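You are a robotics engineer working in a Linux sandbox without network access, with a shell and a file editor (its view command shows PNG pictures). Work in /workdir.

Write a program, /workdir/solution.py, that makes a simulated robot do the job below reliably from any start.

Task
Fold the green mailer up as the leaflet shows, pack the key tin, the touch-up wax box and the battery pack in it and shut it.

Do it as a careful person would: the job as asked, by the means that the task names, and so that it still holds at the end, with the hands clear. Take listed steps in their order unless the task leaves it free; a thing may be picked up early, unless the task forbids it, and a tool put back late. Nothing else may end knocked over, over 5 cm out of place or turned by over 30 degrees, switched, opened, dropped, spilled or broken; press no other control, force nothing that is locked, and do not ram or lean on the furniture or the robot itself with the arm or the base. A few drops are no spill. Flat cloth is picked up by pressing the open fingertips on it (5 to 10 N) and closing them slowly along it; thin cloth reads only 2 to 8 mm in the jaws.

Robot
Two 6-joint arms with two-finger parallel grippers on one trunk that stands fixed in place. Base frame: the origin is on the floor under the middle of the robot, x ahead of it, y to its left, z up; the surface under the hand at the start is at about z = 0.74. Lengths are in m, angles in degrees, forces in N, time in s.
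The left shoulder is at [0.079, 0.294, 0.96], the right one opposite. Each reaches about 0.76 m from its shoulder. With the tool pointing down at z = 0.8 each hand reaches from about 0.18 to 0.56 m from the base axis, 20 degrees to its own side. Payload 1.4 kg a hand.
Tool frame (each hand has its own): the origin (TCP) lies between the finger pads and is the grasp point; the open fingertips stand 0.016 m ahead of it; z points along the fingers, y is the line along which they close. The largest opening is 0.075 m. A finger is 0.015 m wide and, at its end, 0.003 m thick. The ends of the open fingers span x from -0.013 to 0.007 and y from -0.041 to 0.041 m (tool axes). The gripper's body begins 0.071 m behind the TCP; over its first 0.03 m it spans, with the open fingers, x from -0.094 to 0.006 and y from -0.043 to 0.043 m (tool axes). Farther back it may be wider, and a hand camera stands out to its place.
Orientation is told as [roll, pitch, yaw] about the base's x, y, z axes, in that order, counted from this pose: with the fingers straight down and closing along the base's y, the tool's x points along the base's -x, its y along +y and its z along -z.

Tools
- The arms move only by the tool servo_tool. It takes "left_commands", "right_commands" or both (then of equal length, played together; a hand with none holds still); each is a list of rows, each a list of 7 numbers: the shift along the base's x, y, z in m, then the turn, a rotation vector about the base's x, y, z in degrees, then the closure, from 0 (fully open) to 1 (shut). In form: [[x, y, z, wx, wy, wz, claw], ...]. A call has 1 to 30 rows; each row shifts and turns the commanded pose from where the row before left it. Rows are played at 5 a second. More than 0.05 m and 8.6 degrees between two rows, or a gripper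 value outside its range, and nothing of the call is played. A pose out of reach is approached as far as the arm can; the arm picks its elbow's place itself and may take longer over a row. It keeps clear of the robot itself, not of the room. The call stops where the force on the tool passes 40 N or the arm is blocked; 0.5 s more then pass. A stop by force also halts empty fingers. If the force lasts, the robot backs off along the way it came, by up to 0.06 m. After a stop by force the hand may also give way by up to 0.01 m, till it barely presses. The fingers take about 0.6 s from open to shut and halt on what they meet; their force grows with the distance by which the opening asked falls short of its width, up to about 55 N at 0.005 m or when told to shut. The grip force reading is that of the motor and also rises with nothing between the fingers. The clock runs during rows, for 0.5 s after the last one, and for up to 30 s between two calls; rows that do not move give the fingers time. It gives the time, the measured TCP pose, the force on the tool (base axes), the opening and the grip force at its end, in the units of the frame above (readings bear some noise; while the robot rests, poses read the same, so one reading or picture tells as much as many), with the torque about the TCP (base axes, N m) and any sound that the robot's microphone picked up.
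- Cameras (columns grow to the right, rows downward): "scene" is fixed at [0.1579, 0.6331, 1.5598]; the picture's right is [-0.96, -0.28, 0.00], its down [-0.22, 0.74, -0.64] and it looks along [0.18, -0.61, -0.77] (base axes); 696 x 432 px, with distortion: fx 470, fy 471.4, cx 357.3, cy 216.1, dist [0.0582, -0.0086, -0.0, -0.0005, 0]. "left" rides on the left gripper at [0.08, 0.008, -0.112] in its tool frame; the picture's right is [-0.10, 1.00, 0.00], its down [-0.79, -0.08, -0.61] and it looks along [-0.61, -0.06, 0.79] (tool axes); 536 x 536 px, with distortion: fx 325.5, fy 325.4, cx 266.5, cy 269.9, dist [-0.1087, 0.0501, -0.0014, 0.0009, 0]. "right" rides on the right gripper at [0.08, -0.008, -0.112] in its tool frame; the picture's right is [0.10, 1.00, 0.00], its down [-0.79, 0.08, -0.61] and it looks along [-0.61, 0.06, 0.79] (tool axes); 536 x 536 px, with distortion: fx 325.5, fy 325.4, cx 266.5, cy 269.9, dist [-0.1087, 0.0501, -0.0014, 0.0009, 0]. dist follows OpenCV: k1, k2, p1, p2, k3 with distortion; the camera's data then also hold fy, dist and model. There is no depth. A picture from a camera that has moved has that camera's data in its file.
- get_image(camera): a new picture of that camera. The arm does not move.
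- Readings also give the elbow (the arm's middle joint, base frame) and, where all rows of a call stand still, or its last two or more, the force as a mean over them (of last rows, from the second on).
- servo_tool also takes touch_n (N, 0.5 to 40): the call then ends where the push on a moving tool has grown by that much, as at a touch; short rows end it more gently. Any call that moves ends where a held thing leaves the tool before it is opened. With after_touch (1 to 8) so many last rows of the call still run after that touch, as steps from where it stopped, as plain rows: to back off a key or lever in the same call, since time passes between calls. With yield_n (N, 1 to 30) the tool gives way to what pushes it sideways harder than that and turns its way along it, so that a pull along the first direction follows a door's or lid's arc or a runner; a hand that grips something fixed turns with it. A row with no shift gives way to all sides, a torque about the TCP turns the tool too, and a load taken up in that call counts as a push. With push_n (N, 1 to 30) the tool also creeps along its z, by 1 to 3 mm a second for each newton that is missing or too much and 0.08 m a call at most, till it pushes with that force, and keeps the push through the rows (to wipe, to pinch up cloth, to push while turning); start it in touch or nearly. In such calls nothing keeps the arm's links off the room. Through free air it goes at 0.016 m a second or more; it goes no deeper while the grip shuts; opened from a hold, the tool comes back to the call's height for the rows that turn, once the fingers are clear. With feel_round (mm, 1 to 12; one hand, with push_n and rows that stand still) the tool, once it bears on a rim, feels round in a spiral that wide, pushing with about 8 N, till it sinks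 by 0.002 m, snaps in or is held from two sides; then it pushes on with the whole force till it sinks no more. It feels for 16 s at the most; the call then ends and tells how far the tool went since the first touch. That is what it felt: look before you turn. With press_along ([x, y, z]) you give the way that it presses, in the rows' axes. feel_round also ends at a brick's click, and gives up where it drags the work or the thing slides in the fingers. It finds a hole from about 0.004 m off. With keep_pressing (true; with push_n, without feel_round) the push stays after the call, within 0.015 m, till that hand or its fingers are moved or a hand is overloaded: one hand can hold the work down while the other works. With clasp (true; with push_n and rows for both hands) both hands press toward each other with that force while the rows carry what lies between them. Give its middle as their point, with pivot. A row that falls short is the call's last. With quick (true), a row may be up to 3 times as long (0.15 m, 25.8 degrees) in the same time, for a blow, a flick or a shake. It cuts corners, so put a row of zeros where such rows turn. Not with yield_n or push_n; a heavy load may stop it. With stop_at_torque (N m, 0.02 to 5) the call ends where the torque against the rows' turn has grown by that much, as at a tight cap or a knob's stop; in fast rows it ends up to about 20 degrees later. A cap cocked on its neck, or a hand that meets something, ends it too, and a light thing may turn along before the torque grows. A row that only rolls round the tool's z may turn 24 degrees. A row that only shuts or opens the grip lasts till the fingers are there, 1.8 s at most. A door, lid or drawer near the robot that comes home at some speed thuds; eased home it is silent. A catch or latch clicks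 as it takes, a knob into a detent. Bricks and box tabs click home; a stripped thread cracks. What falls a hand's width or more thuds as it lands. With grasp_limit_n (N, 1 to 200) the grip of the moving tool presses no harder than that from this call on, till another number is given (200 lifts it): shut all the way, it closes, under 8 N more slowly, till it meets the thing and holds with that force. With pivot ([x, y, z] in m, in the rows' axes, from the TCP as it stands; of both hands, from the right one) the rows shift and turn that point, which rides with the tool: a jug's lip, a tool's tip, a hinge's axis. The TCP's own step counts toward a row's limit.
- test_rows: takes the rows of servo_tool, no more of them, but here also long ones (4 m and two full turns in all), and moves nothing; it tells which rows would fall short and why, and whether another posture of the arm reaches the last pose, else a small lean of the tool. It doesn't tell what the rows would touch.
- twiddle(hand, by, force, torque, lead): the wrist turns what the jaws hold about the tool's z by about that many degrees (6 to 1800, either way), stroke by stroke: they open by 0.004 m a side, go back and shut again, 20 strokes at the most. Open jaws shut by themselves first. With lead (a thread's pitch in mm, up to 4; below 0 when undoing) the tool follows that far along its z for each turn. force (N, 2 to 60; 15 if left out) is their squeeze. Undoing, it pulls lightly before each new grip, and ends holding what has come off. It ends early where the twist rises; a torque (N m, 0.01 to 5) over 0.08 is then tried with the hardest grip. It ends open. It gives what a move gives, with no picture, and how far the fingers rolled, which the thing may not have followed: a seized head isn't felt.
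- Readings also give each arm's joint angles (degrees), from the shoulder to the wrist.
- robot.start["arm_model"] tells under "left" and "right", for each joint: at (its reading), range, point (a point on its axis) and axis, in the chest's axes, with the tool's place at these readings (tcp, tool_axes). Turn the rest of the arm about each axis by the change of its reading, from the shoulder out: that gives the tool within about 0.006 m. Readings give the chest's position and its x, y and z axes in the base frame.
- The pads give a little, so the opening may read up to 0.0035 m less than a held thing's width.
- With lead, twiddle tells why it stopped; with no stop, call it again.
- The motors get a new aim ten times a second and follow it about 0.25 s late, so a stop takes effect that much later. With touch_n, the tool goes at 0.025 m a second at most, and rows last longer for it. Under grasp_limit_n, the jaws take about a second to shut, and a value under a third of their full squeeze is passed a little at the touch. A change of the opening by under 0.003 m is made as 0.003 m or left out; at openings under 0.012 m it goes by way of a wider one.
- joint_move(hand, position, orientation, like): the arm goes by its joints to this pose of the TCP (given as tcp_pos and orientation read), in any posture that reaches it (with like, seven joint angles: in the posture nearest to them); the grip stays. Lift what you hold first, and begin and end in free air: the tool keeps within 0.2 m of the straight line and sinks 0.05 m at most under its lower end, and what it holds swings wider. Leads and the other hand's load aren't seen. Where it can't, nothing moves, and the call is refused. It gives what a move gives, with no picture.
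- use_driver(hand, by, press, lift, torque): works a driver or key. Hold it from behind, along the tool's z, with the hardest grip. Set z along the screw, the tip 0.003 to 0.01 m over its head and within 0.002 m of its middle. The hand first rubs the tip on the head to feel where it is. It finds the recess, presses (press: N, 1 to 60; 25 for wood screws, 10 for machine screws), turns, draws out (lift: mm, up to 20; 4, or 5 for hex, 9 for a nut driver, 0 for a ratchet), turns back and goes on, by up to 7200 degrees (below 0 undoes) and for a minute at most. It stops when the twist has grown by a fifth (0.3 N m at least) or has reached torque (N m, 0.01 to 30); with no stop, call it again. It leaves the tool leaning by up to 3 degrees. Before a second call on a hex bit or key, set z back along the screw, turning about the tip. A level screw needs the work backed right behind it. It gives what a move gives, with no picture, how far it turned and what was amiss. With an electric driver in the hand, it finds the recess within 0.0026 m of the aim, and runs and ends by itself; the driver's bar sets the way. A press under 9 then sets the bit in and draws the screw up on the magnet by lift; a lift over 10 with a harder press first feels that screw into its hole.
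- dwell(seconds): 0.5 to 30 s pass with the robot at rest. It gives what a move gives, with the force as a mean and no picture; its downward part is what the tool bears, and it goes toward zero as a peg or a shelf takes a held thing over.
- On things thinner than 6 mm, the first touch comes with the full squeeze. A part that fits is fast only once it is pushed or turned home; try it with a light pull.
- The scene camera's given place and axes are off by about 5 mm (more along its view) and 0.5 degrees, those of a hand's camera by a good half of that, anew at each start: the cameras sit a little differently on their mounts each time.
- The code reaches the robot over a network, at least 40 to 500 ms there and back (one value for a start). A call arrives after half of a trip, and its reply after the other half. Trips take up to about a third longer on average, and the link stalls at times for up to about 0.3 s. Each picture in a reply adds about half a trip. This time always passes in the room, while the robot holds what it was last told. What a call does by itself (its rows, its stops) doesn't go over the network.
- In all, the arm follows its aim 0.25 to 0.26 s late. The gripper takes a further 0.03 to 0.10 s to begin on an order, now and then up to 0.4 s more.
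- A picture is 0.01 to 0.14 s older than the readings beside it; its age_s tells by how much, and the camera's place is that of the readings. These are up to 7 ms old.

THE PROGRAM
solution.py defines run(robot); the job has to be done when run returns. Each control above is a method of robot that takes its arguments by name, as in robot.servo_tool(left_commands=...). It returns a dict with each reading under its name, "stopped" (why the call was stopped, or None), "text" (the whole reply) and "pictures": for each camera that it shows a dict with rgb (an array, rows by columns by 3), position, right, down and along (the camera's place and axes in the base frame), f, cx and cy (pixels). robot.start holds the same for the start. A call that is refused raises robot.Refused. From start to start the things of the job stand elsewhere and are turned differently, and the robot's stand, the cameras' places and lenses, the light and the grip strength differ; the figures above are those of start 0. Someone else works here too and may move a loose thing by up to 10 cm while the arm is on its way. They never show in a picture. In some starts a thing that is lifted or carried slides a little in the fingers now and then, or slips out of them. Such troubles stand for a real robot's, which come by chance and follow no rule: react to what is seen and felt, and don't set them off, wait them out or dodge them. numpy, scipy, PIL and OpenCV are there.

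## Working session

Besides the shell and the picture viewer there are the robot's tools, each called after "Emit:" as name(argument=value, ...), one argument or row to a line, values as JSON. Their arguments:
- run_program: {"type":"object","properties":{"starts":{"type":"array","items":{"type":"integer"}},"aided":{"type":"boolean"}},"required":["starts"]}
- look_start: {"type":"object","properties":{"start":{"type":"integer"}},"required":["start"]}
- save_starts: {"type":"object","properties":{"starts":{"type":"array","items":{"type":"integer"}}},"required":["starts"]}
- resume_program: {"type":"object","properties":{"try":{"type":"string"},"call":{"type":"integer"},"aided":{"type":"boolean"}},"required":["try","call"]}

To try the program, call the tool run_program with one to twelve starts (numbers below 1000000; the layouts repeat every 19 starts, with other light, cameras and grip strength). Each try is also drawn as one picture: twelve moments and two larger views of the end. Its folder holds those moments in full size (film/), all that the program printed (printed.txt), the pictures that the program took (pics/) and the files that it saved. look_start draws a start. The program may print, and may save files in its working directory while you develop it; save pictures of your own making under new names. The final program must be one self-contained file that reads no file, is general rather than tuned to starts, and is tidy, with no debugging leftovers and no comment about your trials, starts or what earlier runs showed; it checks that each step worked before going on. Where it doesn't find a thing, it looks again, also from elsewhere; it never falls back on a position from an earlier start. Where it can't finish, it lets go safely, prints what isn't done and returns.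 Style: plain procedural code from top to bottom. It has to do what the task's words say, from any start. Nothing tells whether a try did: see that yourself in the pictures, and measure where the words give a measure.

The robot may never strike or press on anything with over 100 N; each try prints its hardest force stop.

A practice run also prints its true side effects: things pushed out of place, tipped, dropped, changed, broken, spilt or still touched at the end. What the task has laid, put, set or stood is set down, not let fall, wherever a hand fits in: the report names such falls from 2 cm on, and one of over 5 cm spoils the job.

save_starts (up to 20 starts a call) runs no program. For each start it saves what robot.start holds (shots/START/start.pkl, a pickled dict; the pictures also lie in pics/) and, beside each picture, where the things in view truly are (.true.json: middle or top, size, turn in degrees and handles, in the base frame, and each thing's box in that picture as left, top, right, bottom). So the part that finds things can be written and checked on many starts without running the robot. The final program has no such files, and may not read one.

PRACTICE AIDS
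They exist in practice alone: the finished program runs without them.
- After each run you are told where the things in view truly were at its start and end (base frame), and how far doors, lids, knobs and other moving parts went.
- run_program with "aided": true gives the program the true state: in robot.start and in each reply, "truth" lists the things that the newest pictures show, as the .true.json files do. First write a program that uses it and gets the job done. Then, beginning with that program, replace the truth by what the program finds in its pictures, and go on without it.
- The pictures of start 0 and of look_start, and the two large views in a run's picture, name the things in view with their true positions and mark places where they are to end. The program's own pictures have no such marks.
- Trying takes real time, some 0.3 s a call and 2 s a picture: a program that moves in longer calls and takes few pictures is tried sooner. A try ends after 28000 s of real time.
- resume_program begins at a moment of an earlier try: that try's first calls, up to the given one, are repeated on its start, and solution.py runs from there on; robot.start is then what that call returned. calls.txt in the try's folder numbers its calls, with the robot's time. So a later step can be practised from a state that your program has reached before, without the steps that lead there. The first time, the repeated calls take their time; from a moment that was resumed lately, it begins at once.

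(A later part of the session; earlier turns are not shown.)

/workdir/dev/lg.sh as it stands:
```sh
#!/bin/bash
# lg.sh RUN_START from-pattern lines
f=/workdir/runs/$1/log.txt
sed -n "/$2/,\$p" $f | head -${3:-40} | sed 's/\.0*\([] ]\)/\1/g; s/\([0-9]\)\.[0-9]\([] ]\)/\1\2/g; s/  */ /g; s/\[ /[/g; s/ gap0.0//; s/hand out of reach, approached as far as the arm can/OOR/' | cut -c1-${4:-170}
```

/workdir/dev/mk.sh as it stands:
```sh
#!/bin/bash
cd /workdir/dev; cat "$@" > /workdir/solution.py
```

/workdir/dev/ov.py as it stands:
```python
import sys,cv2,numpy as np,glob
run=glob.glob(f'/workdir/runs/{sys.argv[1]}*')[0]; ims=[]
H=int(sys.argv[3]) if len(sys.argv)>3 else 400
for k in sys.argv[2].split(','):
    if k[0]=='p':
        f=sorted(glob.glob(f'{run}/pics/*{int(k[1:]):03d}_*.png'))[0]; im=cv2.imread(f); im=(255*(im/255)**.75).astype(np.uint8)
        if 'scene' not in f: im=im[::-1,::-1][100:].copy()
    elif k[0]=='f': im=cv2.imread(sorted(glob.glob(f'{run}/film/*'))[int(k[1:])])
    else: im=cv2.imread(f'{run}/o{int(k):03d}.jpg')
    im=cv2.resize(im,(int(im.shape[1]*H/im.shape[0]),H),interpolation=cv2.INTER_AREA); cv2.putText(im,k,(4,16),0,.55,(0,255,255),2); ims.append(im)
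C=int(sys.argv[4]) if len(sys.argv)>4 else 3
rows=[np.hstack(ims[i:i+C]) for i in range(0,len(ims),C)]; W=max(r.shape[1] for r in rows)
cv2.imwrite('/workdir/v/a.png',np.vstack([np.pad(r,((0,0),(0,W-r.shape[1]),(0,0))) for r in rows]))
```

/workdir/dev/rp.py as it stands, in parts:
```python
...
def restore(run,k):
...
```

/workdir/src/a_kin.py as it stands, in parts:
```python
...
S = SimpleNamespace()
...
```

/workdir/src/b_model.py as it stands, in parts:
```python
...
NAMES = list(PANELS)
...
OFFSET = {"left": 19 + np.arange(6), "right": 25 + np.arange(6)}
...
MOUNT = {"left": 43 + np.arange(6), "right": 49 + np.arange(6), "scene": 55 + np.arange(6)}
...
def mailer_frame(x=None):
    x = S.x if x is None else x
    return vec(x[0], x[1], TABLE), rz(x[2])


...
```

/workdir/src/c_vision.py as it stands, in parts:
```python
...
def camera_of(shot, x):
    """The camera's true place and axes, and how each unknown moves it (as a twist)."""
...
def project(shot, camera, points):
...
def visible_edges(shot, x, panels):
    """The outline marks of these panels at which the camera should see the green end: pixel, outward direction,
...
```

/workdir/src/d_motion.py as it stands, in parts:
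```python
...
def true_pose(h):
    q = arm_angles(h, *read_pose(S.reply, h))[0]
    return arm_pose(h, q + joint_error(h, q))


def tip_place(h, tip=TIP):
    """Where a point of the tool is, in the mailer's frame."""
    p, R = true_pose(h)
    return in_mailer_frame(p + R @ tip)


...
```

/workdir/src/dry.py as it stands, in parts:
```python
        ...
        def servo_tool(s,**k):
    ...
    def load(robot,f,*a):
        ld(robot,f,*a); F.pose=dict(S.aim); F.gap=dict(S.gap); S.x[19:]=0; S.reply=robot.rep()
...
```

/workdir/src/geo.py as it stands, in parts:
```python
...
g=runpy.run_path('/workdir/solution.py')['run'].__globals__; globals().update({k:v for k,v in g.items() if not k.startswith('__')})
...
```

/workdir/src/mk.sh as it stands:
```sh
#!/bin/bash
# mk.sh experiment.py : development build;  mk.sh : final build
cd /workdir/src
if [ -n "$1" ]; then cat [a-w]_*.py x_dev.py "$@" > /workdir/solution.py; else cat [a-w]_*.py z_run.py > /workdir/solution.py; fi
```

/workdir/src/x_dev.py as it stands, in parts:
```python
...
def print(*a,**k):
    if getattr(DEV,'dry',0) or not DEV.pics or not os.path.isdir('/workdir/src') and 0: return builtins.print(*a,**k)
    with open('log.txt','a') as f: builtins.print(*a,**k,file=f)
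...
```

View /workdir/v/a.png

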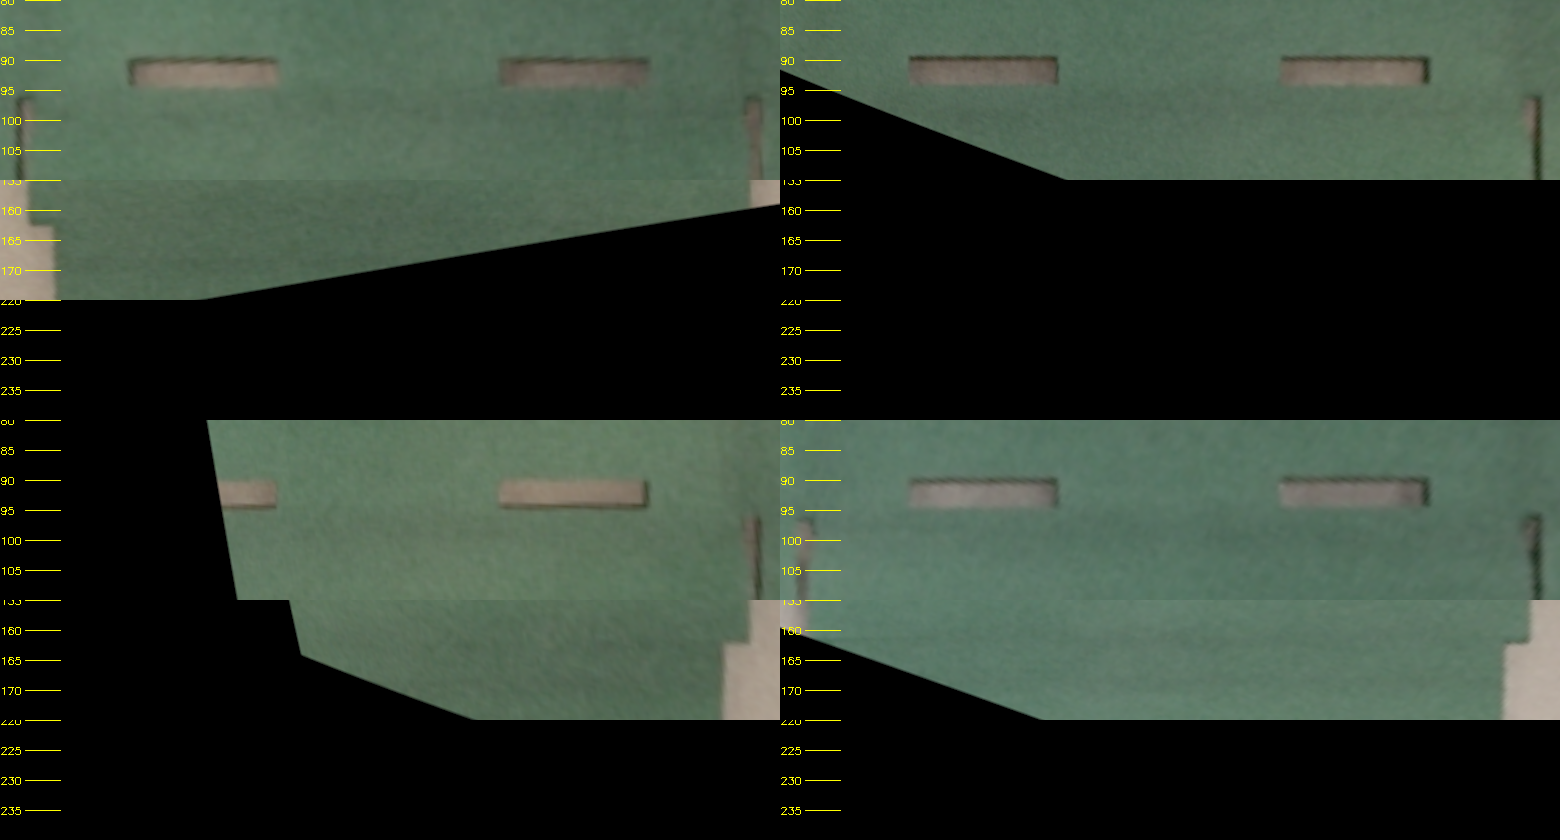

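```bash
cd /workdir; cat > dev/grip.py <<'E'
import sys,pickle,numpy as np
run,h,t0,t1=sys.argv[1],sys.argv[2],float(sys.argv[3]),float(sys.argv[4])
for aim,r in pickle.load(open(f'/workdir/runs/{run}/log.pkl','rb')):
    if t0<=r['time']<=t1: print(r['time'],np.round(np.array(r[h+'_tcp_pos'])*1000,0),np.round(r[h+'_orientation']),'F',r[h+'_contact_force'],'T',r[h+'_ft_torque'],'gap',r[h+'_finger_gap']*1000,'grip',r[h+'_grasp_force'],r.get('heard',''))
E
python3 dev/grip.py 060_start5 right 484 499; echo; python3 dev/grip.py 060_start5 left 542 557; echo; python3 dev/grip.py 060_start3 right 399 410; echo;  python3 dev/grip.py 060_start2 right 376 390; grep -n "grasp_limit" runs/060_start5/calls.txt | tail -5 | cut -c1-200
```

```text
485.7 [420. -62. 785.] [  2. -43.   3.] F [-1.1, 1.1, 6.3] T [-0.02, 0.03, 0.05] gap 22.0 grip 4.2 
487.4 [420. -66. 783.] [ -0. -43.   6.] F [-3.6, -3.7, 7.2] T [0.05, 0.09, 0.52] gap 8.4 grip 56.4 
489.3 [420. -65. 783.] [ -0. -43.   5.] F [-0.7, -2.0, 4.5] T [-0.08, 0.02, 0.22] gap 9.0 grip 10.5 
490.9 [425. -67. 770.] [  0. -48.   4.] F [-6.1, -2.2, 22.2] T [-0.28, 1.19, 0.0] gap 9.6 grip 5.7 
493.0 [424. -68. 767.] [ -0. -48.   5.] F [-5.9, -3.6, 27.9] T [-0.16, 1.32, 0.19] gap 9.9 grip 6.6 
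494.9 [422. -69. 762.] [ -1. -48.   5.] F [-6.2, -3.2, 32.4] T [-0.01, 1.09, 0.17] gap 9.9 grip 7.0 
496.8 [420. -71. 760.] [ -1. -47.   5.] F [-7.6, -2.0, 36.8] T [-0.26, 1.36, -0.1] gap 9.9 grip 6.5 click, click

544.4 [413. 103. 788.] [ -2. -45.   3.] F [-3.1, 1.1, 4.7] T [-0.09, -0.11, 0.07] gap 21.2 grip 3.8 
546.6 [412. 106. 787.] [ -0. -44.   2.] F [1.3, 1.2, 3.2] T [0.05, 0.06, -0.09] gap 8.4 grip 35.3 
548.0 [411. 106. 787.] [ -0. -44.   1.] F [1.4, 0.1, 2.2] T [0.13, 0.09, -0.08] gap 8.4 grip 35.8 
549.5 [426. 103. 783.] [ -1. -52.   2.] F [-9.7, 3.0, 25.3] T [0.04, 0.2, -0.52] gap 8.7 grip 37.6 
551.7 [424. 104. 778.] [ -1. -52.   1.] F [-8.4, 1.4, 25.9] T [0.19, 0.11, -0.47] gap 8.7 grip 37.8 
553.5 [422. 105. 776.] [ -0. -52.   1.] F [-11.1, 4.4, 32.5] T [-0.01, -0.16, -0.54] gap 8.7 grip 37.6 
555.2 [421. 106. 774.] [  0. -52.   0.] F [-11.2, 2.9, 33.1] T [-0.13, -0.24, -0.57] gap 8.7 grip 37.4 

400.0 [416. -47. 791.] [  3. -45.  -1.] F [-1.6, -0.5, 7.5] T [0.08, 0.17, 0.1] gap 15.5 grip 17.0 
401.5 [414. -49. 789.] [  2. -45.   0.] F [-0.8, -5.4, 3.3] T [0.15, 0.06, 0.45] gap 8.4 grip 52.0 
402.7 [414. -49. 789.] [  2. -45.   0.] F [1.7, -2.8, 2.0] T [0.03, 0.03, 0.17] gap 9.0 grip 10.4 
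404.8 [420. -51. 776.] [  2. -49.  -1.] F [-4.3, -2.6, 12.9] T [-0.09, 0.44, 0.14] gap 9.6 grip 5.5 
406.8 [419. -52. 773.] [  3. -50.  -1.] F [-8.7, -1.3, 25.9] T [-0.46, 0.84, -0.32] gap 9.6 grip 5.7 
408.5 [415. -55. 768.] [  2. -49.  -1.] F [-2.0, 1.0, 28.4] T [-0.53, 1.89, -0.37] gap 9.6 grip 5.8 click, click

377.3 [415. -38. 808.] [ 10. -49.  -7.] F [-4.3, 1.8, 9.9] T [-0.13, 0.15, 0.08] gap 26.8 grip 16.0 
378.4 [415. -41. 807.] [  8. -49.  -5.] F [-6.2, -3.0, 13.9] T [0.18, 0.2, 0.44] gap 17.4 grip 45.7 
379.9 [416. -42. 807.] [  8. -49.  -6.] F [-6.0, -1.8, 13.7] T [0.01, 0.22, 0.14] gap 17.6 grip 10.9 
381.3 [422. -42. 796.] [ 12. -54. -10.] F [-3.1, -2.3, 13.1] T [0.07, 0.22, 0.29] gap 17.2 grip 7.8 
383.1 [420. -42. 789.] [ 12. -53. -10.] F [-0.3, -0.5, 16.5] T [-0.21, 0.52, -0.02] gap 16.5 grip 3.4 
384.5 [416. -44. 785.] [ 10. -53.  -8.] F [-0.6, -0.1, 24.8] T [-0.3, 1.5, 0.16] gap 15.2 grip 2.7 
386.0 [416. -45. 783.] [ 10. -53.  -8.] F [-0.2, -0.3, 24.1] T [-0.28, 0.9, 0.16] gap 13.2 grip 3.5 
387.6 [414. -46. 780.] [ 10. -52.  -8.] F [1.4, -0.1, 24.8] T [-0.3, 1.3, 0.06] gap 12.1 grip 3.7 
389.3 [413. -46. 779.] [ 10. -52.  -8.] F [5.5, 4.6, 30.0] T [-0.52, 1.81, 0.06] gap 11.4 grip 3.4 
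```

```bash
cd /workdir; ls runs/060_start2/pics | grep png | tail -18 | tr '\n' ' '; ls runs/060_start16/pics | grep png | tail -18 | tr '\n' ' '
```

```text
233_left.png 236_left.png 237_right.png 239_left.png 243_right.png 246_right.png 251_left.png 257_left.png 259_right.png 261_right.png 264_right.png 266_right.png 268_right.png 270_right.png 273_right.png 275_right.png 281_left.png 282_right.png 176_scene.png 183_left.png 184_right.png 186_right.png 189_left.png 192_left.png 196_left.png 197_right.png 199_right.png 203_left.png 205_left.png 210_left.png 211_right.png 213_right.png 216_left.png 218_left.png 223_left.png 224_right.png 
```

```bash
cd /workdir; python3 - <<'E'
import pickle
for run,t0,t1 in (('060_start5',466,557),('060_start3',417,454)):
  for aim,r in pickle.load(open(f'/workdir/runs/{run}/log.pkl','rb')):
    if t0<=r['time']<=t1: print(r['time'],'L',r['left_finger_gap']*1000,r['left_grasp_force'],'R',r['right_finger_gap']*1000,r['right_grasp_force'],end=' | ')
  print()
E
tail -22 runs/060_start5/calls.txt | cut -c1-160
```

```text
466.6 L 0.0 10.4 R 50.5 0.7 | 468.7 L 35.7 0.1 R 50.5 0.5 | 471.4 L 2.6 26.3 R 50.5 0.2 | 473.2 L 2.6 27.3 R 50.5 0.3 | 475.5 L 35.4 0.0 R 50.5 0.3 | 477.4 L 35.4 0.1 R 50.5 0.3 | 480.1 L 2.3 28.1 R 50.5 0.5 | 482.8 L 2.6 28.8 R 50.5 0.7 | 485.7 L 2.6 30.1 R 22.0 4.2 | 487.4 L 2.6 29.8 R 8.4 56.4 | 489.3 L 2.6 28.8 R 9.0 10.5 | 490.9 L 2.6 29.6 R 9.6 5.7 | 493.0 L 2.6 30.0 R 9.9 6.6 | 494.9 L 2.6 29.2 R 9.9 7.0 | 496.8 L 2.6 29.6 R 9.9 6.5 | 499.5 L 35.7 0.1 R 9.9 7.8 | 502.0 L 35.7 0.1 R 36.0 0.1 | 504.2 L 74.5 0.1 R 75.1 0.0 | 508.1 L 39.699999999999996 0.0 R 75.1 0.1 | 510.4 L 39.699999999999996 0.0 R 75.1 0.1 | 513.1 L 2.6 34.0 R 75.1 0.1 | 515.0 L 2.6 34.1 R 75.1 0.0 | 517.2 L 35.7 0.1 R 75.1 0.0 | 519.6 L 74.80000000000001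 0.0 R 75.1 0.0 | 522.5 L 74.80000000000001 0.1 R 53.1 0.0 | 524.9 L 74.80000000000001 0.0 R 40.9 0.1 | 527.1 L 74.80000000000001 0.0 R 8.7 39.7 | 528.6 L 74.80000000000001 0.0 R 8.7 39.3 | 531.3 L 0.0 16.3 R 8.7 39.1 | 534.6 L 0.0 16.5 R 8.7 39.6 | 540.0 L 49.9 0.4 R 9.0 33.9 | 544.4 L 21.2 3.8 R 8.7 33.3 | 546.6 L 8.4 35.3 R 8.7 33.2 | 548.0 L 8.4 35.8 R 8.7 33.5 | 549.5 L 8.7 37.6 R 9.0 33.5 | 551.7 L 8.7 37.8 R 9.0 34.4 | 553.5 L 8.7 37.6 R 9.0 33.8 | 555.2 L 8.7 37.4 R 9.0 33.9 | 
418.5 L 75.0 0.1 R 55.800000000000004 0.0 | 420.8 L 75.0 0.1 R 40.9 0.0 | 422.8 L 75.0 0.0 R 8.7 40.7 | 424.4 L 75.0 0.1 R 8.7 40.3 | 427.2 L 9.9 0.0 R 8.7 40.3 | 430.4 L 0.0 32.6 R 8.7 40.1 | 436.3 L 49.0 0.0 R 8.7 34.2 | 439.1 L 22.0 0.0 R 8.7 33.7 | 440.6 L 2.2 58.1 R 8.7 34.3 | 442.3 L 2.8 9.5 R 8.7 33.9 | 444.4 L 2.8 4.8 R 8.7 33.7 | 446.4 L 2.8 5.1 R 8.7 34.4 | 448.1 L 3.1 6.0 R 8.7 34.3 | 449.8 L 3.1 5.1 R 8.7 33.8 | 451.2 L 3.1 6.0 R 8.7 34.0 | 452.7 L 3.1 6.2 R 8.7 34.6 | 
292 540.3 s get_image
293 543.4 s servo_tool
294 544.4 s servo_tool
295 544.6 s get_image
296 546.6 s servo_tool
297 546.9 s get_image
298 548.0 s servo_tool
299 549.5 s servo_tool
300 549.7 s get_image
301 551.7 s servo_tool
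302 552.0 s get_image
303 553.5 s servo_tool
304 553.7 s get_image
305 555.2 s servo_tool
306 555.4 s get_image
307 556.9 s servo_tool
308 559.0 s servo_tool
309 561.7 s servo_tool
310 564.0 s servo_tool
311 565.1 s servo_tool
312 565.3 s get_image
313 565.7 s get_image
```

```bash
cd /workdir; cat > solution.py <<'E'
def run(robot):
    def go(tag,**k):
        r=robot.servo_tool(**k); print(tag,r['time'],'L',r['left_finger_gap'],r['left_grasp_force'],'R',r['right_finger_gap'],r['right_grasp_force']); return r
    z=lambda c,e=0,w=0:[[e,0,0,w,0,0,c]]
    for name,e,w in (('zero',0,0),('1e-15',0,1e-15),('0.05mm',5e-5,0),('0.3mm',3e-4,0)):
        for lim in (7,200):
            go('open',left_commands=z(0),right_commands=z(0))
            r=go(f'L {name} {lim}',left_commands=z(1,e,w),grasp_limit_n=lim)
            go('  R shut',right_commands=z(1))
            go('  L again',left_commands=z(1))
    go('open',left_commands=z(0),right_commands=z(0))
    go('R 40',right_commands=z(1),grasp_limit_n=40)
    for lim in (20,200,7,200):
        r=go(f'L zero {lim}',left_commands=z(1),grasp_limit_n=lim)
    print(r['text'])
E
```

```text
(no output)
```

Emit:
run_program(
  starts=[5],
  aided=true,
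)

```text
start 5: the program ran to its end; ended at 71 s after 38 calls; force stops 0; side effects: none; picture: runs/061_start5/film.png
truly, at the start (base frame, m): green mailer middle [0.338, -0.061, 0.741], turned -76.0 degrees; key tin middle [0.561, 0.175, 0.748], turned -81.0 degrees; green mailer inside top [0.342, -0.06, 0.743], turned -76.0 degrees; touch-up wax box middle [0.254, -0.253, 0.748], turned 150.0 degrees; battery pack middle [0.581, -0.269, 0.749], turned -49.0 degrees; green mailer left outer wall middle [0.306, 0.065, 0.741], turned to -0.0 degrees (shut 90.0, open 0.0); green mailer left wall top middle [0.297, 0.099, 0.741], turned to 0.0 degrees (shut 90.0, open 0.0); green mailer left front ear middle [0.221, 0.035, 0.741], turned to -0.0 degrees (shut 90.0, open 0.0); green mailer left inner wall middle [0.289, 0.132, 0.741], turned to 0.0 degrees (shut 90.0, open 0.0); green mailer left back ear middle [0.394, 0.079, 0.741], turned to 0.0 degrees (shut 90.0, open 0.0); green mailer right front ear middle [0.281, -0.2, 0.741], turned to -0.0 degrees (shut 90.0, open 0.0); green mailer right inner wall middle [0.387, -0.254, 0.741], turned to 0.0 degrees (shut 90.0, open 0.0); green mailer right wall top middle [0.378, -0.221, 0.741], turned to 0.0 degrees (shut 90.0, open 0.0); green mailer front wall middle [0.25, -0.083, 0.741], turned to 0.0 degrees (shut 90.0, open 0.0); green mailer right outer wall middle [0.37, -0.187, 0.741], turned to -0.0 degrees (shut 90.0, open 0.0); green mailer back wall middle [0.426, -0.038, 0.741], turned to -0.0 degrees (shut 90.0, open 0.0)
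truly, at the end (base frame, m): green mailer middle [0.338, -0.061, 0.741], turned -76.0 degrees; key tin middle [0.561, 0.175, 0.748], turned -81.0 degrees; green mailer inside top [0.342, -0.06, 0.743], turned -76.0 degrees; touch-up wax box middle [0.254, -0.253, 0.748], turned 150.0 degrees; battery pack middle [0.581, -0.269, 0.749], turned -49.0 degrees; green mailer left outer wall middle [0.306, 0.065, 0.741], turned to -0.0 degrees (shut 90.0, open 0.0); green mailer left wall top middle [0.297, 0.099, 0.741], turned to 0.0 degrees (shut 90.0, open 0.0); green mailer left front ear middle [0.221, 0.035, 0.741], turned to -0.0 degrees (shut 90.0, open 0.0); green mailer left inner wall middle [0.289, 0.132, 0.741], turned to 0.0 degrees (shut 90.0, open 0.0); green mailer left back ear middle [0.394, 0.079, 0.741], turned to 0.0 degrees (shut 90.0, open 0.0); green mailer right front ear middle [0.281, -0.2, 0.741], turned to -0.0 degrees (shut 90.0, open 0.0); green mailer right inner wall middle [0.387, -0.254, 0.741], turned to 0.0 degrees (shut 90.0, open 0.0); green mailer right wall top middle [0.378, -0.221, 0.741], turned to 0.0 degrees (shut 90.0, open 0.0); green mailer front wall middle [0.25, -0.083, 0.741], turned to 0.0 degrees (shut 90.0, open 0.0); green mailer right outer wall middle [0.37, -0.187, 0.741], turned to -0.0 degrees (shut 90.0, open 0.0); green mailer back wall middle [0.426, -0.038, 0.741], turned to -0.0 degrees (shut 90.0, open 0.0)
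truly, parts that move: green mailer left outer wall turns from 90 (shut) to 0 (open) degrees: -0 at the start, -0 to -0 on the way, -0 at the end; green mailer left wall top turns from 90 (shut) to 0 (open) degrees: 0 at the start, 0 to 0 on the way, 0 at the end; green mailer left front ear turns from 90 (shut) to 0 (open) degrees: -0 at the start, -0 to -0 on the way, -0 at the end; green mailer left inner wall turns from 90 (shut) to 0 (open) degrees: 0 at the start, 0 to 0 on the way, 0 at the end; green mailer left back ear turns from 90 (shut) to 0 (open) degrees: 0 at the start, 0 to 0 on the way, 0 at the end; green mailer right front ear turns from 90 (shut) to 0 (open) degrees: -0 at the start, -0 to -0 on the way, -0 at the end; green mailer right inner wall turns from 90 (shut) to 0 (open) degrees: 0 at the start, 0 to 0 on the way, 0 at the end; green mailer right wall top turns from 90 (shut) to 0 (open) degrees: 0 at the start, 0 to 0 on the way, 0 at the end
open 0.8 L 0.0751 0.2 R 0.0751 0.1
L zero 7 6.2 L 0.0003 0.1 R 0.0751 0.2
  R shut 7.5 L 0.0003 0.1 R 0.0 41.5
  L again 8.6 L 0.0003 0.0 R 0.0 41.4
open 10.0 L 0.0748 0.1 R 0.0751 0.1
L zero 200 11.4 L 0.0 43.3 R 0.0751 0.0
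  R shut 13.1 L 0.0 43.4 R 0.0 43.1
  L again 14.1 L 0.0 43.6 R 0.0 43.3
open 15.5 L 0.0751 0.2 R 0.0745 0.0
L 1e-15 7 20.9 L 0.0 43.3 R 0.0745 0.1
  R shut 22.2 L 0.0 42.9 R 0.0 43.0
  L again 23.2 L 0.0 43.3 R 0.0 42.9
open 24.7 L 0.0751 0.1 R 0.0751 0.0
L 1e-15 200 26.1 L 0.0 38.5 R 0.0751 0.0
  R shut 27.5 L 0.0 37.5 R 0.0 43.2
  L again 28.5 L 0.0 38.7 R 0.0 43.3
open 30.1 L 0.0748 0.1 R 0.0748 0.1
L 0.05mm 7 35.7 L 0.0 14.9 R 0.0748 0.0
  R shut 37.2 L 0.0 15.5 R 0.0 42.8
  L again 38.2 L 0.0 15.1 R 0.0 43.5
open 39.6 L 0.0751 0.2 R 0.0748 0.0
L 0.05mm 200 41.0 L 0.0 42.3 R 0.0748 0.0
  R shut 42.3 L 0.0 43.1 R 0.0 42.8
  L again 43.3 L 0.0 42.5 R 0.0 43.6
open 44.8 L 0.0748 0.2 R 0.0751 0.1
L 0.3mm 7 50.4 L 0.0 15.9 R 0.0751 0.0
  R shut 51.8 L 0.0 15.7 R 0.0 43.2
  L again 52.8 L 0.0 16.2 R 0.0 42.1
open 54.1 L 0.0751 0.1 R 0.0748 0.0
L 0.3mm 200 55.5 L 0.0 42.5 R 0.0748 0.0
  R shut 56.9 L 0.0 42.9 R 0.0 43.4
  L again 57.9 L 0.0 43.4 R 0.0 43.0
open 59.2 L 0.0748 0.0 R 0.0748 0.0
R 40 62.1 L 0.0748 0.1 R 0.0 15.7
L zero 20 67.5 L 0.0 0.0 R 0.0 15.6
L zero 200 68.5 L 0.0 0.1 R 0.0 15.5
L zero 7 69.4 L 0.0 0.1 R 0.0 15.6
L zero 200 70.4 L 0.0 0.1 R 0.0 14.7
time: 70.4
left_tcp_pos: [0.2669, 0.0618, 0.9809]
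left_orientation: [-0.4, 0.1, -0.1]
left_contact_force: [-1.6, 0.6, -0.3]
left_mean force: [-1.0, 0.76, -0.56]
left_ft_torque: [0.0, 0.02, -0.02]
left_finger_gap: 0.0
left_grasp_force: 0.1
left_joint angles: [43.4, 16.0, 0.0, 86.1, 77.7, 89.6, 43.2]
left_elbow: [0.127, 0.2363, 1.2139]
right_tcp_pos: [0.2985, -0.259, 1.0066]
right_orientation: [0.3, -0.2, 0.2]
right_contact_force: [-0.3, 0.1, -0.3]
right_mean force: [0.04, -0.15, 0.05]
right_ft_torque: [-0.02, 0.05, -0.01]
right_finger_gap: 0.0
right_grasp_force: 14.7
right_joint angles: [8.1, 2.9, 0.0, 95.6, 81.3, 89.7, 7.9]
right_elbow: [0.0932, -0.295, 1.2241]
left joints allow a turn about the tool's z of: [170.0, -70.0]
chest position: [-0.0001, -0.0, 0.9602]
chest axes: [[1.0, 0.0, 0.0], [0.0, 1.0, 0.0], [0.0, 0.0, 1.0]]
```

```bash
cd /workdir; python3 dev/ov.py 060_start2 p246,p257,p259,p261,p266,p275 400 3; cp v/a.png v/b.png; python3 dev/ov.py 060_start16 33,p192,p205,p218 400 4
```

```text
(no output)
```

View /workdir/v/b.png

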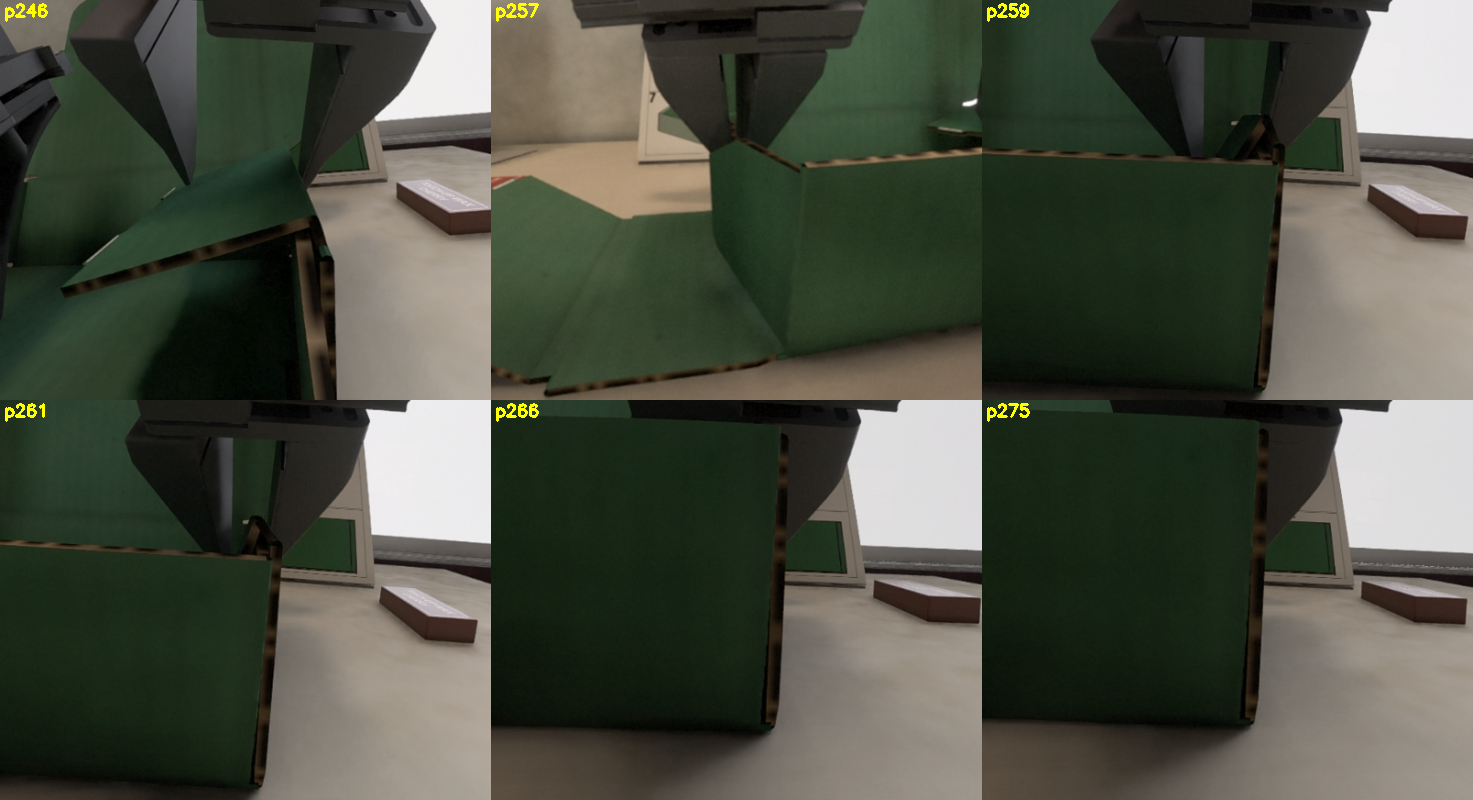

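View /workdir/v/a.png

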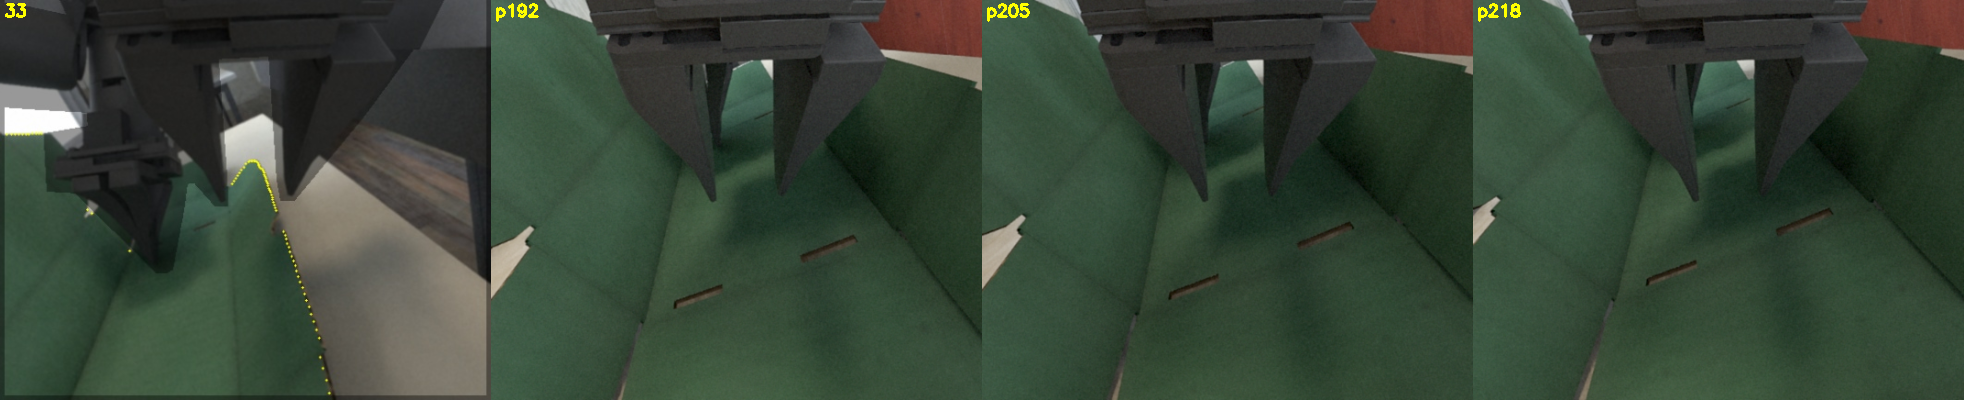

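```bash
cd /workdir; (cd src; ./mk.sh z_run.py); cat > dev/peekfit.py <<'E'
"""peekfit.py RUN look picture time : overlay the model on a peek picture"""
import sys,json; sys.path.insert(0,'/workdir/dev')
from rp import *
def peek_shot(run,pic,time):
    f=glob.glob(f'/workdir/runs/{run}/pics/{pic:03d}_*.png')[0]; name=f.split('_')[-1][:-4]
    d=json.load(open(f[:-3]+'json')); d['rgb']=cv2.imread(f)[...,::-1].copy()
    log=pickle.load(open(f'/workdir/runs/{run}/log.pkl','rb')); S.reply=min(log,key=lambda e:abs(e[1]['time']-time))[1]
    return g['_make']({'pictures':{name:d}},name)
if __name__=='__main__':
    run=sys.argv[1]; shots,unsure,T,m=restore(run,int(sys.argv[2])); g['_track'](shots,.3)
    s=peek_shot(run,int(sys.argv[3]),float(sys.argv[4])); cam=camera_of(s,S.x); o,A=mailer_frame()
    im=cv2.resize((255*(s.lens['rgb']/255)**.6).astype(np.uint8),None,fx=1.6,fy=1.6)
    P=[(sx*x,sy*y,2.8) for sx in(1,-1) for sy in(1,-1) for x in(18.5,43) for y in(89.5,94.3)]
    for p in project(s,cam,o+np.array(P)@A.T): cv2.circle(im,tuple(np.rint(p*1.6).astype(int)),2,(255,255,0),-1)
    for p in visible_edges(s,S.x,np.ones(len(NAMES),bool))[0]: cv2.circle(im,tuple(np.rint(p*1.6).astype(int)),1,(255,0,0),-1)
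    p,R=true_pose(s.name)
    for k in(1,-1): cv2.circle(im,tuple(np.rint(project(s,cam,p+R@[6,k*(s.gap[s.name]/2+1),16])*1.6).astype(int)),2,(0,255,255),-1)
    cv2.imwrite('/workdir/v/a.png',im[::-1,::-1,::-1][150:]); print(tip_place(s.name),np.round(S.x[OFFSET[s.name]],1),np.round(S.x[MOUNT[s.name]],1))
E
python3 dev/peekfit.py 060_start16 39 218 318; cat runs/060_start16/pics/218_left.json | head -c 600; dev/lg.sh 060_start2 "DONE raising the back" 42 170
```

```text
[-2.02 63.57 11.66] [-0.4  0.4 -0.3  2.7  3.1  0.6] [-0.3  0.1 -0.   3.9  3.   1. ]
{"position": [0.3919, 0.1748, 0.8269], "right": [0.8785, -0.2451, 0.4101], "down": [-0.4692, -0.2813, 0.8371], "along": [-0.0898, -0.9278, -0.3622], "f": 325.5, "cx": 266.5, "cy": 269.9, "fy": 325.4, "dist": [-0.1087, 0.0501, -0.0014, 0.0009, 0], "model": "radial", "age_s": 0.086}== DONE raising the back wall t 228 call 142
 #24 r t232 69/74 d[3 -2 -2] box[378 8 -6] T[383 18 -4] 
 r t235 aim[-17 -93 -26 ] at[16 -61 -1] F[-1 -2 23]
 #25 l t238 79/87 d[-2 0 1] box[381 7 -6] T[383 18 -4] 
 156 l t244 aim[-12 64 14] at[2 46 33] F[-7 2 19] gap29.9
 TRUE back=75 front=148 Lbe=-10 Lfe=-28 Rbe=-10 Rfe=-28 x=394 y=21 yaw=-10
 #26 lr t253 385/490 d[-18 -11 1] box[389 10 -12] T[393 21 -10] front=76 Lfe=-20/-13 Rfe=-12
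== DONE raising the front wall t 252 call 154
 #27 l t257 89/109 d[0 0 0] box[389 10 -12] T[393 21 -10] Lfe=-20/-13
 l t263 aim[-69 42 42] at[-64 42 45] F[4 -1 1] gap2.6
 #28 lr t267 361/449 d[-6 -1 1] box[393 20 -1] T[399 31 1] Lfe=-17/-13
== DONE squaring the box up t 267 call 163
 #29 l t270 208/269 d[-3 2 0] box[396 20 -1] T[399 31 1] Lfe=-13
 l t273 aim[-35 65 -17] at[-6 46 2] F[-3 1 25]
 #30 r t276 141/172 d[1 2 -1] box[394 18 -1] T[399 31 1] 
 r t282 aim[-42 -60 35] at[-38 -60 38] F[2 -0 2]
 TRUE front=68 Lfe=-13 Rfe=139 x=399 y=31 yaw=1
 TRUE Rfe=63
 #31 r t288 111/122 d[-4 0 4] box[395 18 -1] T[399 31 1] front=69
 r t294 aim[42 -56 45] at[42 -57 46] F[-4 -5 2]
 TRUE back=63 Rbe=141
 TRUE Rbe=72
 #32 lr t303 445/558 d[3 -3 0] box[391 20 -1] T[399 31 1] Rfe=63 Rbe=140/72
== DONE folding the right ears in t 303 call 184
== DONE squaring the box up t 303 call 184
 #33 r t307 144/165 d[0 0 0] box[390 20 -1] T[399 31 1] Rbe=73
 r t310 aim[-33 -68 -18] at[-6 -44 0] F[-3 -1 23]
 #34 l t312 103/129 d[-5 -2 2] box[395 20 -2] T[399 31 1] 
 l t318 aim[-43 60 34] at[-41 60 39] F[1 2 1]
 TRUE Lfe=142 Linn=32
 TRUE front=63 Lfe=66
 #35 l t324 94/109 d[-3 0 -1] box[397 20 -1] T[399 31 1] front=64
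 l t331 aim[42 57 45 ] at[41 58 46] F[-4 3 2]
 TRUE Lbe=139
 TRUE Lbe=71
 #36 lr t340 389/457 d[6 1 0] box[393 18 -1] T[399 31 1] Lfe=66 Lbe=73/71
== DONE folding the left ears in t 339 call 205
== DONE squaring the box up t 339 call 205
 #37 l t343 120/135 d[-2 0 0] box[393 19 -1] T[399 31 1] 
 l t346 aim[-31 60 -14] at[-5 46 2] F[-3 2 25]
 #38 r t348 162/185 d[3 4 3] box[392 17 -1] T[399 31 1] 
 r t357 aim[24 -77 54] at[30 -73 60] F[-3 -4 4] gap51.0
```

View /workdir/v/a.png

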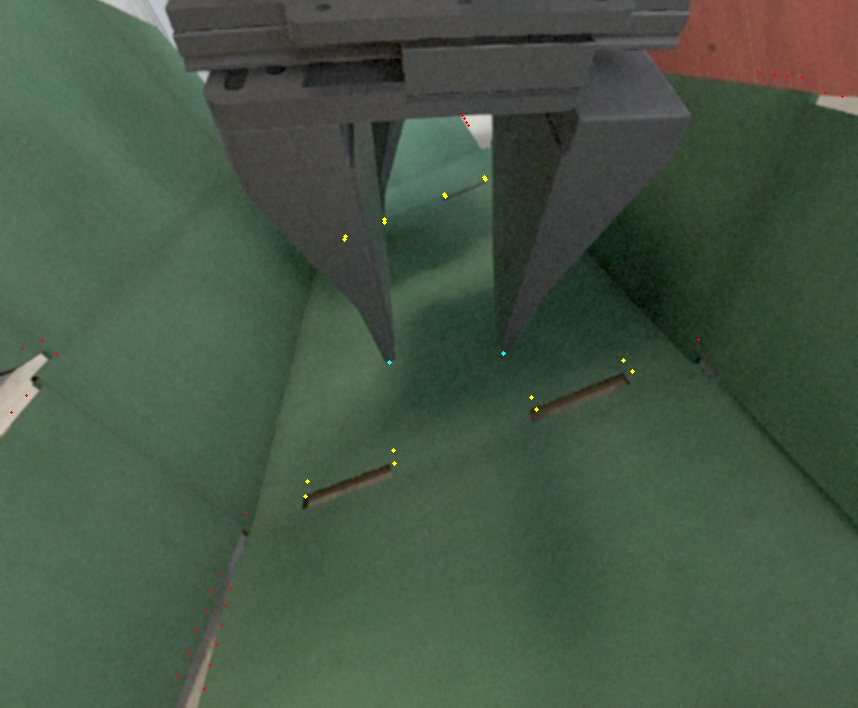

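```bash
cd /workdir; for r in 058_start3 059_start3 059_start18 060_start2 060_start3 060_start5 060_start16; do echo "--- $r"; grep -E "^ +1[0-9][0-9] [lr] |DONE raising|DONE lock" -A1 runs/$r/log.txt | grep -v "^--" | grep -v "^ #" | sed 's/\.0*\([] ]\)/\1/g; s/\([0-9]\)\.[0-9]\([] ]\)/\1\2/g; s/  */ /g; s/\[ /[/g' | cut -c1-120 | grep -v "DONE squar"; grep -oE " (front|back)=[0-9/]+" runs/$r/log.txt | tr '\n' ' '; echo; done
```

```text
--- 058_start3

--- 059_start3
 108 r t179 aim[18 -59 117] at[22 -59 119] F[3 0 2] gap0.0
 TRUE back=105 lid=5 x=385 y=19 yaw=-3 tilt=0
 161 r t207 aim[-3 -86 -1] at[-0 -61 27] F[3 -10 30] gap0.0
 TRUE back=146 Lbe=-19 Rbe=-19
== DONE raising the back wall t 220 call 128
 159 l t239 aim[-8 60 18] at[1 46 30] F[-5 1 16] gap29.5
 TRUE back=75 front=153 Lbe=-10 Lfe=-48 Ltop=2 Rbe=-10 Rfe=-48 x=356 y=37 yaw=-20
== DONE raising the front wall t 248 call 141
 back=6  front=37  front=81  back=1  front=35  back=105  back=51  back=146  back=88/77  front=35  back=76  back=75  front=153  front=108/80  front=78/80  front=80  back=62  back=75/63  back=75/63  front=76  back=75/63  back=75/63  back=64  back=75/64  back=75/64 
--- 059_start18
 109 r t197 aim[17 -59 116] at[18 -58 121 ] F[5 1 -0] gap0.0
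 TRUE back=100 front=34 lid=7 x=369 y=28 yaw=-9 tilt=0
 161 r t225 aim[-4 -90 -2] at[-10 -62 30] F[0 -6 27] gap0.0
 TRUE back=150 Lbe=-28 lid=27 Rbe=-28
== DONE raising the back wall t 240 call 127
 158 l t260 aim[-8 60 17] at[2 48 31] F[-8 2 20] gap29.6
 TRUE back=81 front=150 Lbe=-14 Lfe=-38 lid=13 Rbe=-14 Rfe=-38 x=359 y=22 yaw=-23
 front=5  back=6  front=38  front=80  back=1  front=36  back=100  front=34  back=48  back=150  back=96/84  front=29  back=85  front=30/33  back=81  front=150  front=103/80  back=84/81  front=75/80  front=76/80 
--- 060_start2
 108 r t192 aim[18 -59 117] at[22 -59 120] F[5 -0 -2] gap0.0
 TRUE back=97 lid=7 y=32 yaw=-3 tilt=0
 162 r t212 aim[-2 -89 -3] at[-2 -68 26] F[2 -9 29] gap0.0
 TRUE back=148 Lbe=-22 Rbe=-22
== DONE raising the back wall t 228 call 142
 156 l t244 aim[-12 64 14] at[2 46 33] F[-7 2 19] gap29.9
 TRUE back=75 front=148 Lbe=-10 Lfe=-28 Rbe=-10 Rfe=-28 x=394 y=21 yaw=-10
== DONE raising the front wall t 252 call 154
 back=6  front=37  front=81  back=1  front=36  back=97  back=47  back=47  back=148  front=35  back=78  back=75  front=148  front=76  front=68  front=69  back=63  front=63  front=64 
--- 060_start3
 106 r t214 aim[18 -59 117] at[27 -53 120] F[7 -0 -2] gap0.0
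 TRUE back=108 Rwin=8 flap=-5 x=395 yaw=6 tilt=0
 160 r t240 aim[-1 -85 -4] at[1 -59 28] F[2 -9 30] gap0.0
 TRUE back=147 Lbe=-20 Rbe=-20
== DONE raising the back wall t 256 call 144
 160 l t274 aim[-13 67 12] at[-2 46 27] F[-11 4 25] gap29.8
 TRUE back=76 front=155 Lbe=-10 Lfe=-53 Ltop=4 Rbe=-10 Rfe=-53 x=395 y=34 yaw=2
== DONE raising the front wall t 282 call 156
== DONE locking the right side t 415 call 232
 back=6  front=38  front=84  back=1  front=36  back=108  back=54  back=54  back=147  front=37  back=77  back=76  front=155  front=80  front=79  back=58  back=63  front=75  front=74  back=84 
--- 060_start5
 108 r t252 aim[18 -59 117] at[22 -58 118] F[5 1 -3] gap0.0
 TRUE back=102 lid=6 x=390 y=23 yaw=-3 tilt=0
 161 r t279 aim[-2 -88 -3] at[3 -63 26] F[2 -11 29] gap0.0
 TRUE back=149 Lbe=-28 Rbe=-28
== DONE raising the back wall t 295 call 160
 157 l t314 aim[-13 64 13] at[-1 45 31] F[-10 4 24] gap29.9
 TRUE back=79 front=153 Lbe=-14 Lfe=-47 Rbe=-14 Rfe=-47 x=390 y=10 yaw=-7
== DONE raising the front wall t 322 call 172
== DONE locking the right side t 504 call 273
 back=6  front=38  front=81  back=1  front=35  back=102  back=48  back=149  front=35  back=80  back=79  front=153  front=80  back=77  front=77  back=81  back=70  front=75  back=67  back=89  back=87 
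--- 060_start16
 108 r t212 aim[18 -59 117] at[22 -58 120] F[5 -1 -2] gap0.0
 TRUE back=97 lid=6 x=386 yaw=-6 tilt=0
 161 r t238 aim[-2 -88 -3] at[-0 -64 27] F[2 -9 30] gap0.0
 TRUE back=148 Lbe=-24 Rbe=-24
== DONE raising the back wall t 254 call 158
 167 l t270 aim[-13 65 13] at[-10 61 18] F[-3 2 2] gap30.5
 TRUE back=76 front=54 Lbe=-11 Linn=37 Rbe=-11 x=384 yaw=-9
 171 l t294 aim[-16 65 9] at[-13 61 14] F[-3 3 3] gap29.8
 TRUE front=55
 181 l t318 aim[-20 66 4] at[-16 63 6] F[-5 1 3] gap30.0
 TRUE 
 back=6  front=38  front=80  back=1  front=35  back=97  back=46  back=46  back=148  front=34  back=77  back=76  front=54  front=54  front=55  front=56  front=57 grep: runs/058_start3/log.txt: No such file or directory
grep: runs/058_start3/log.txt: No such file or directory
```

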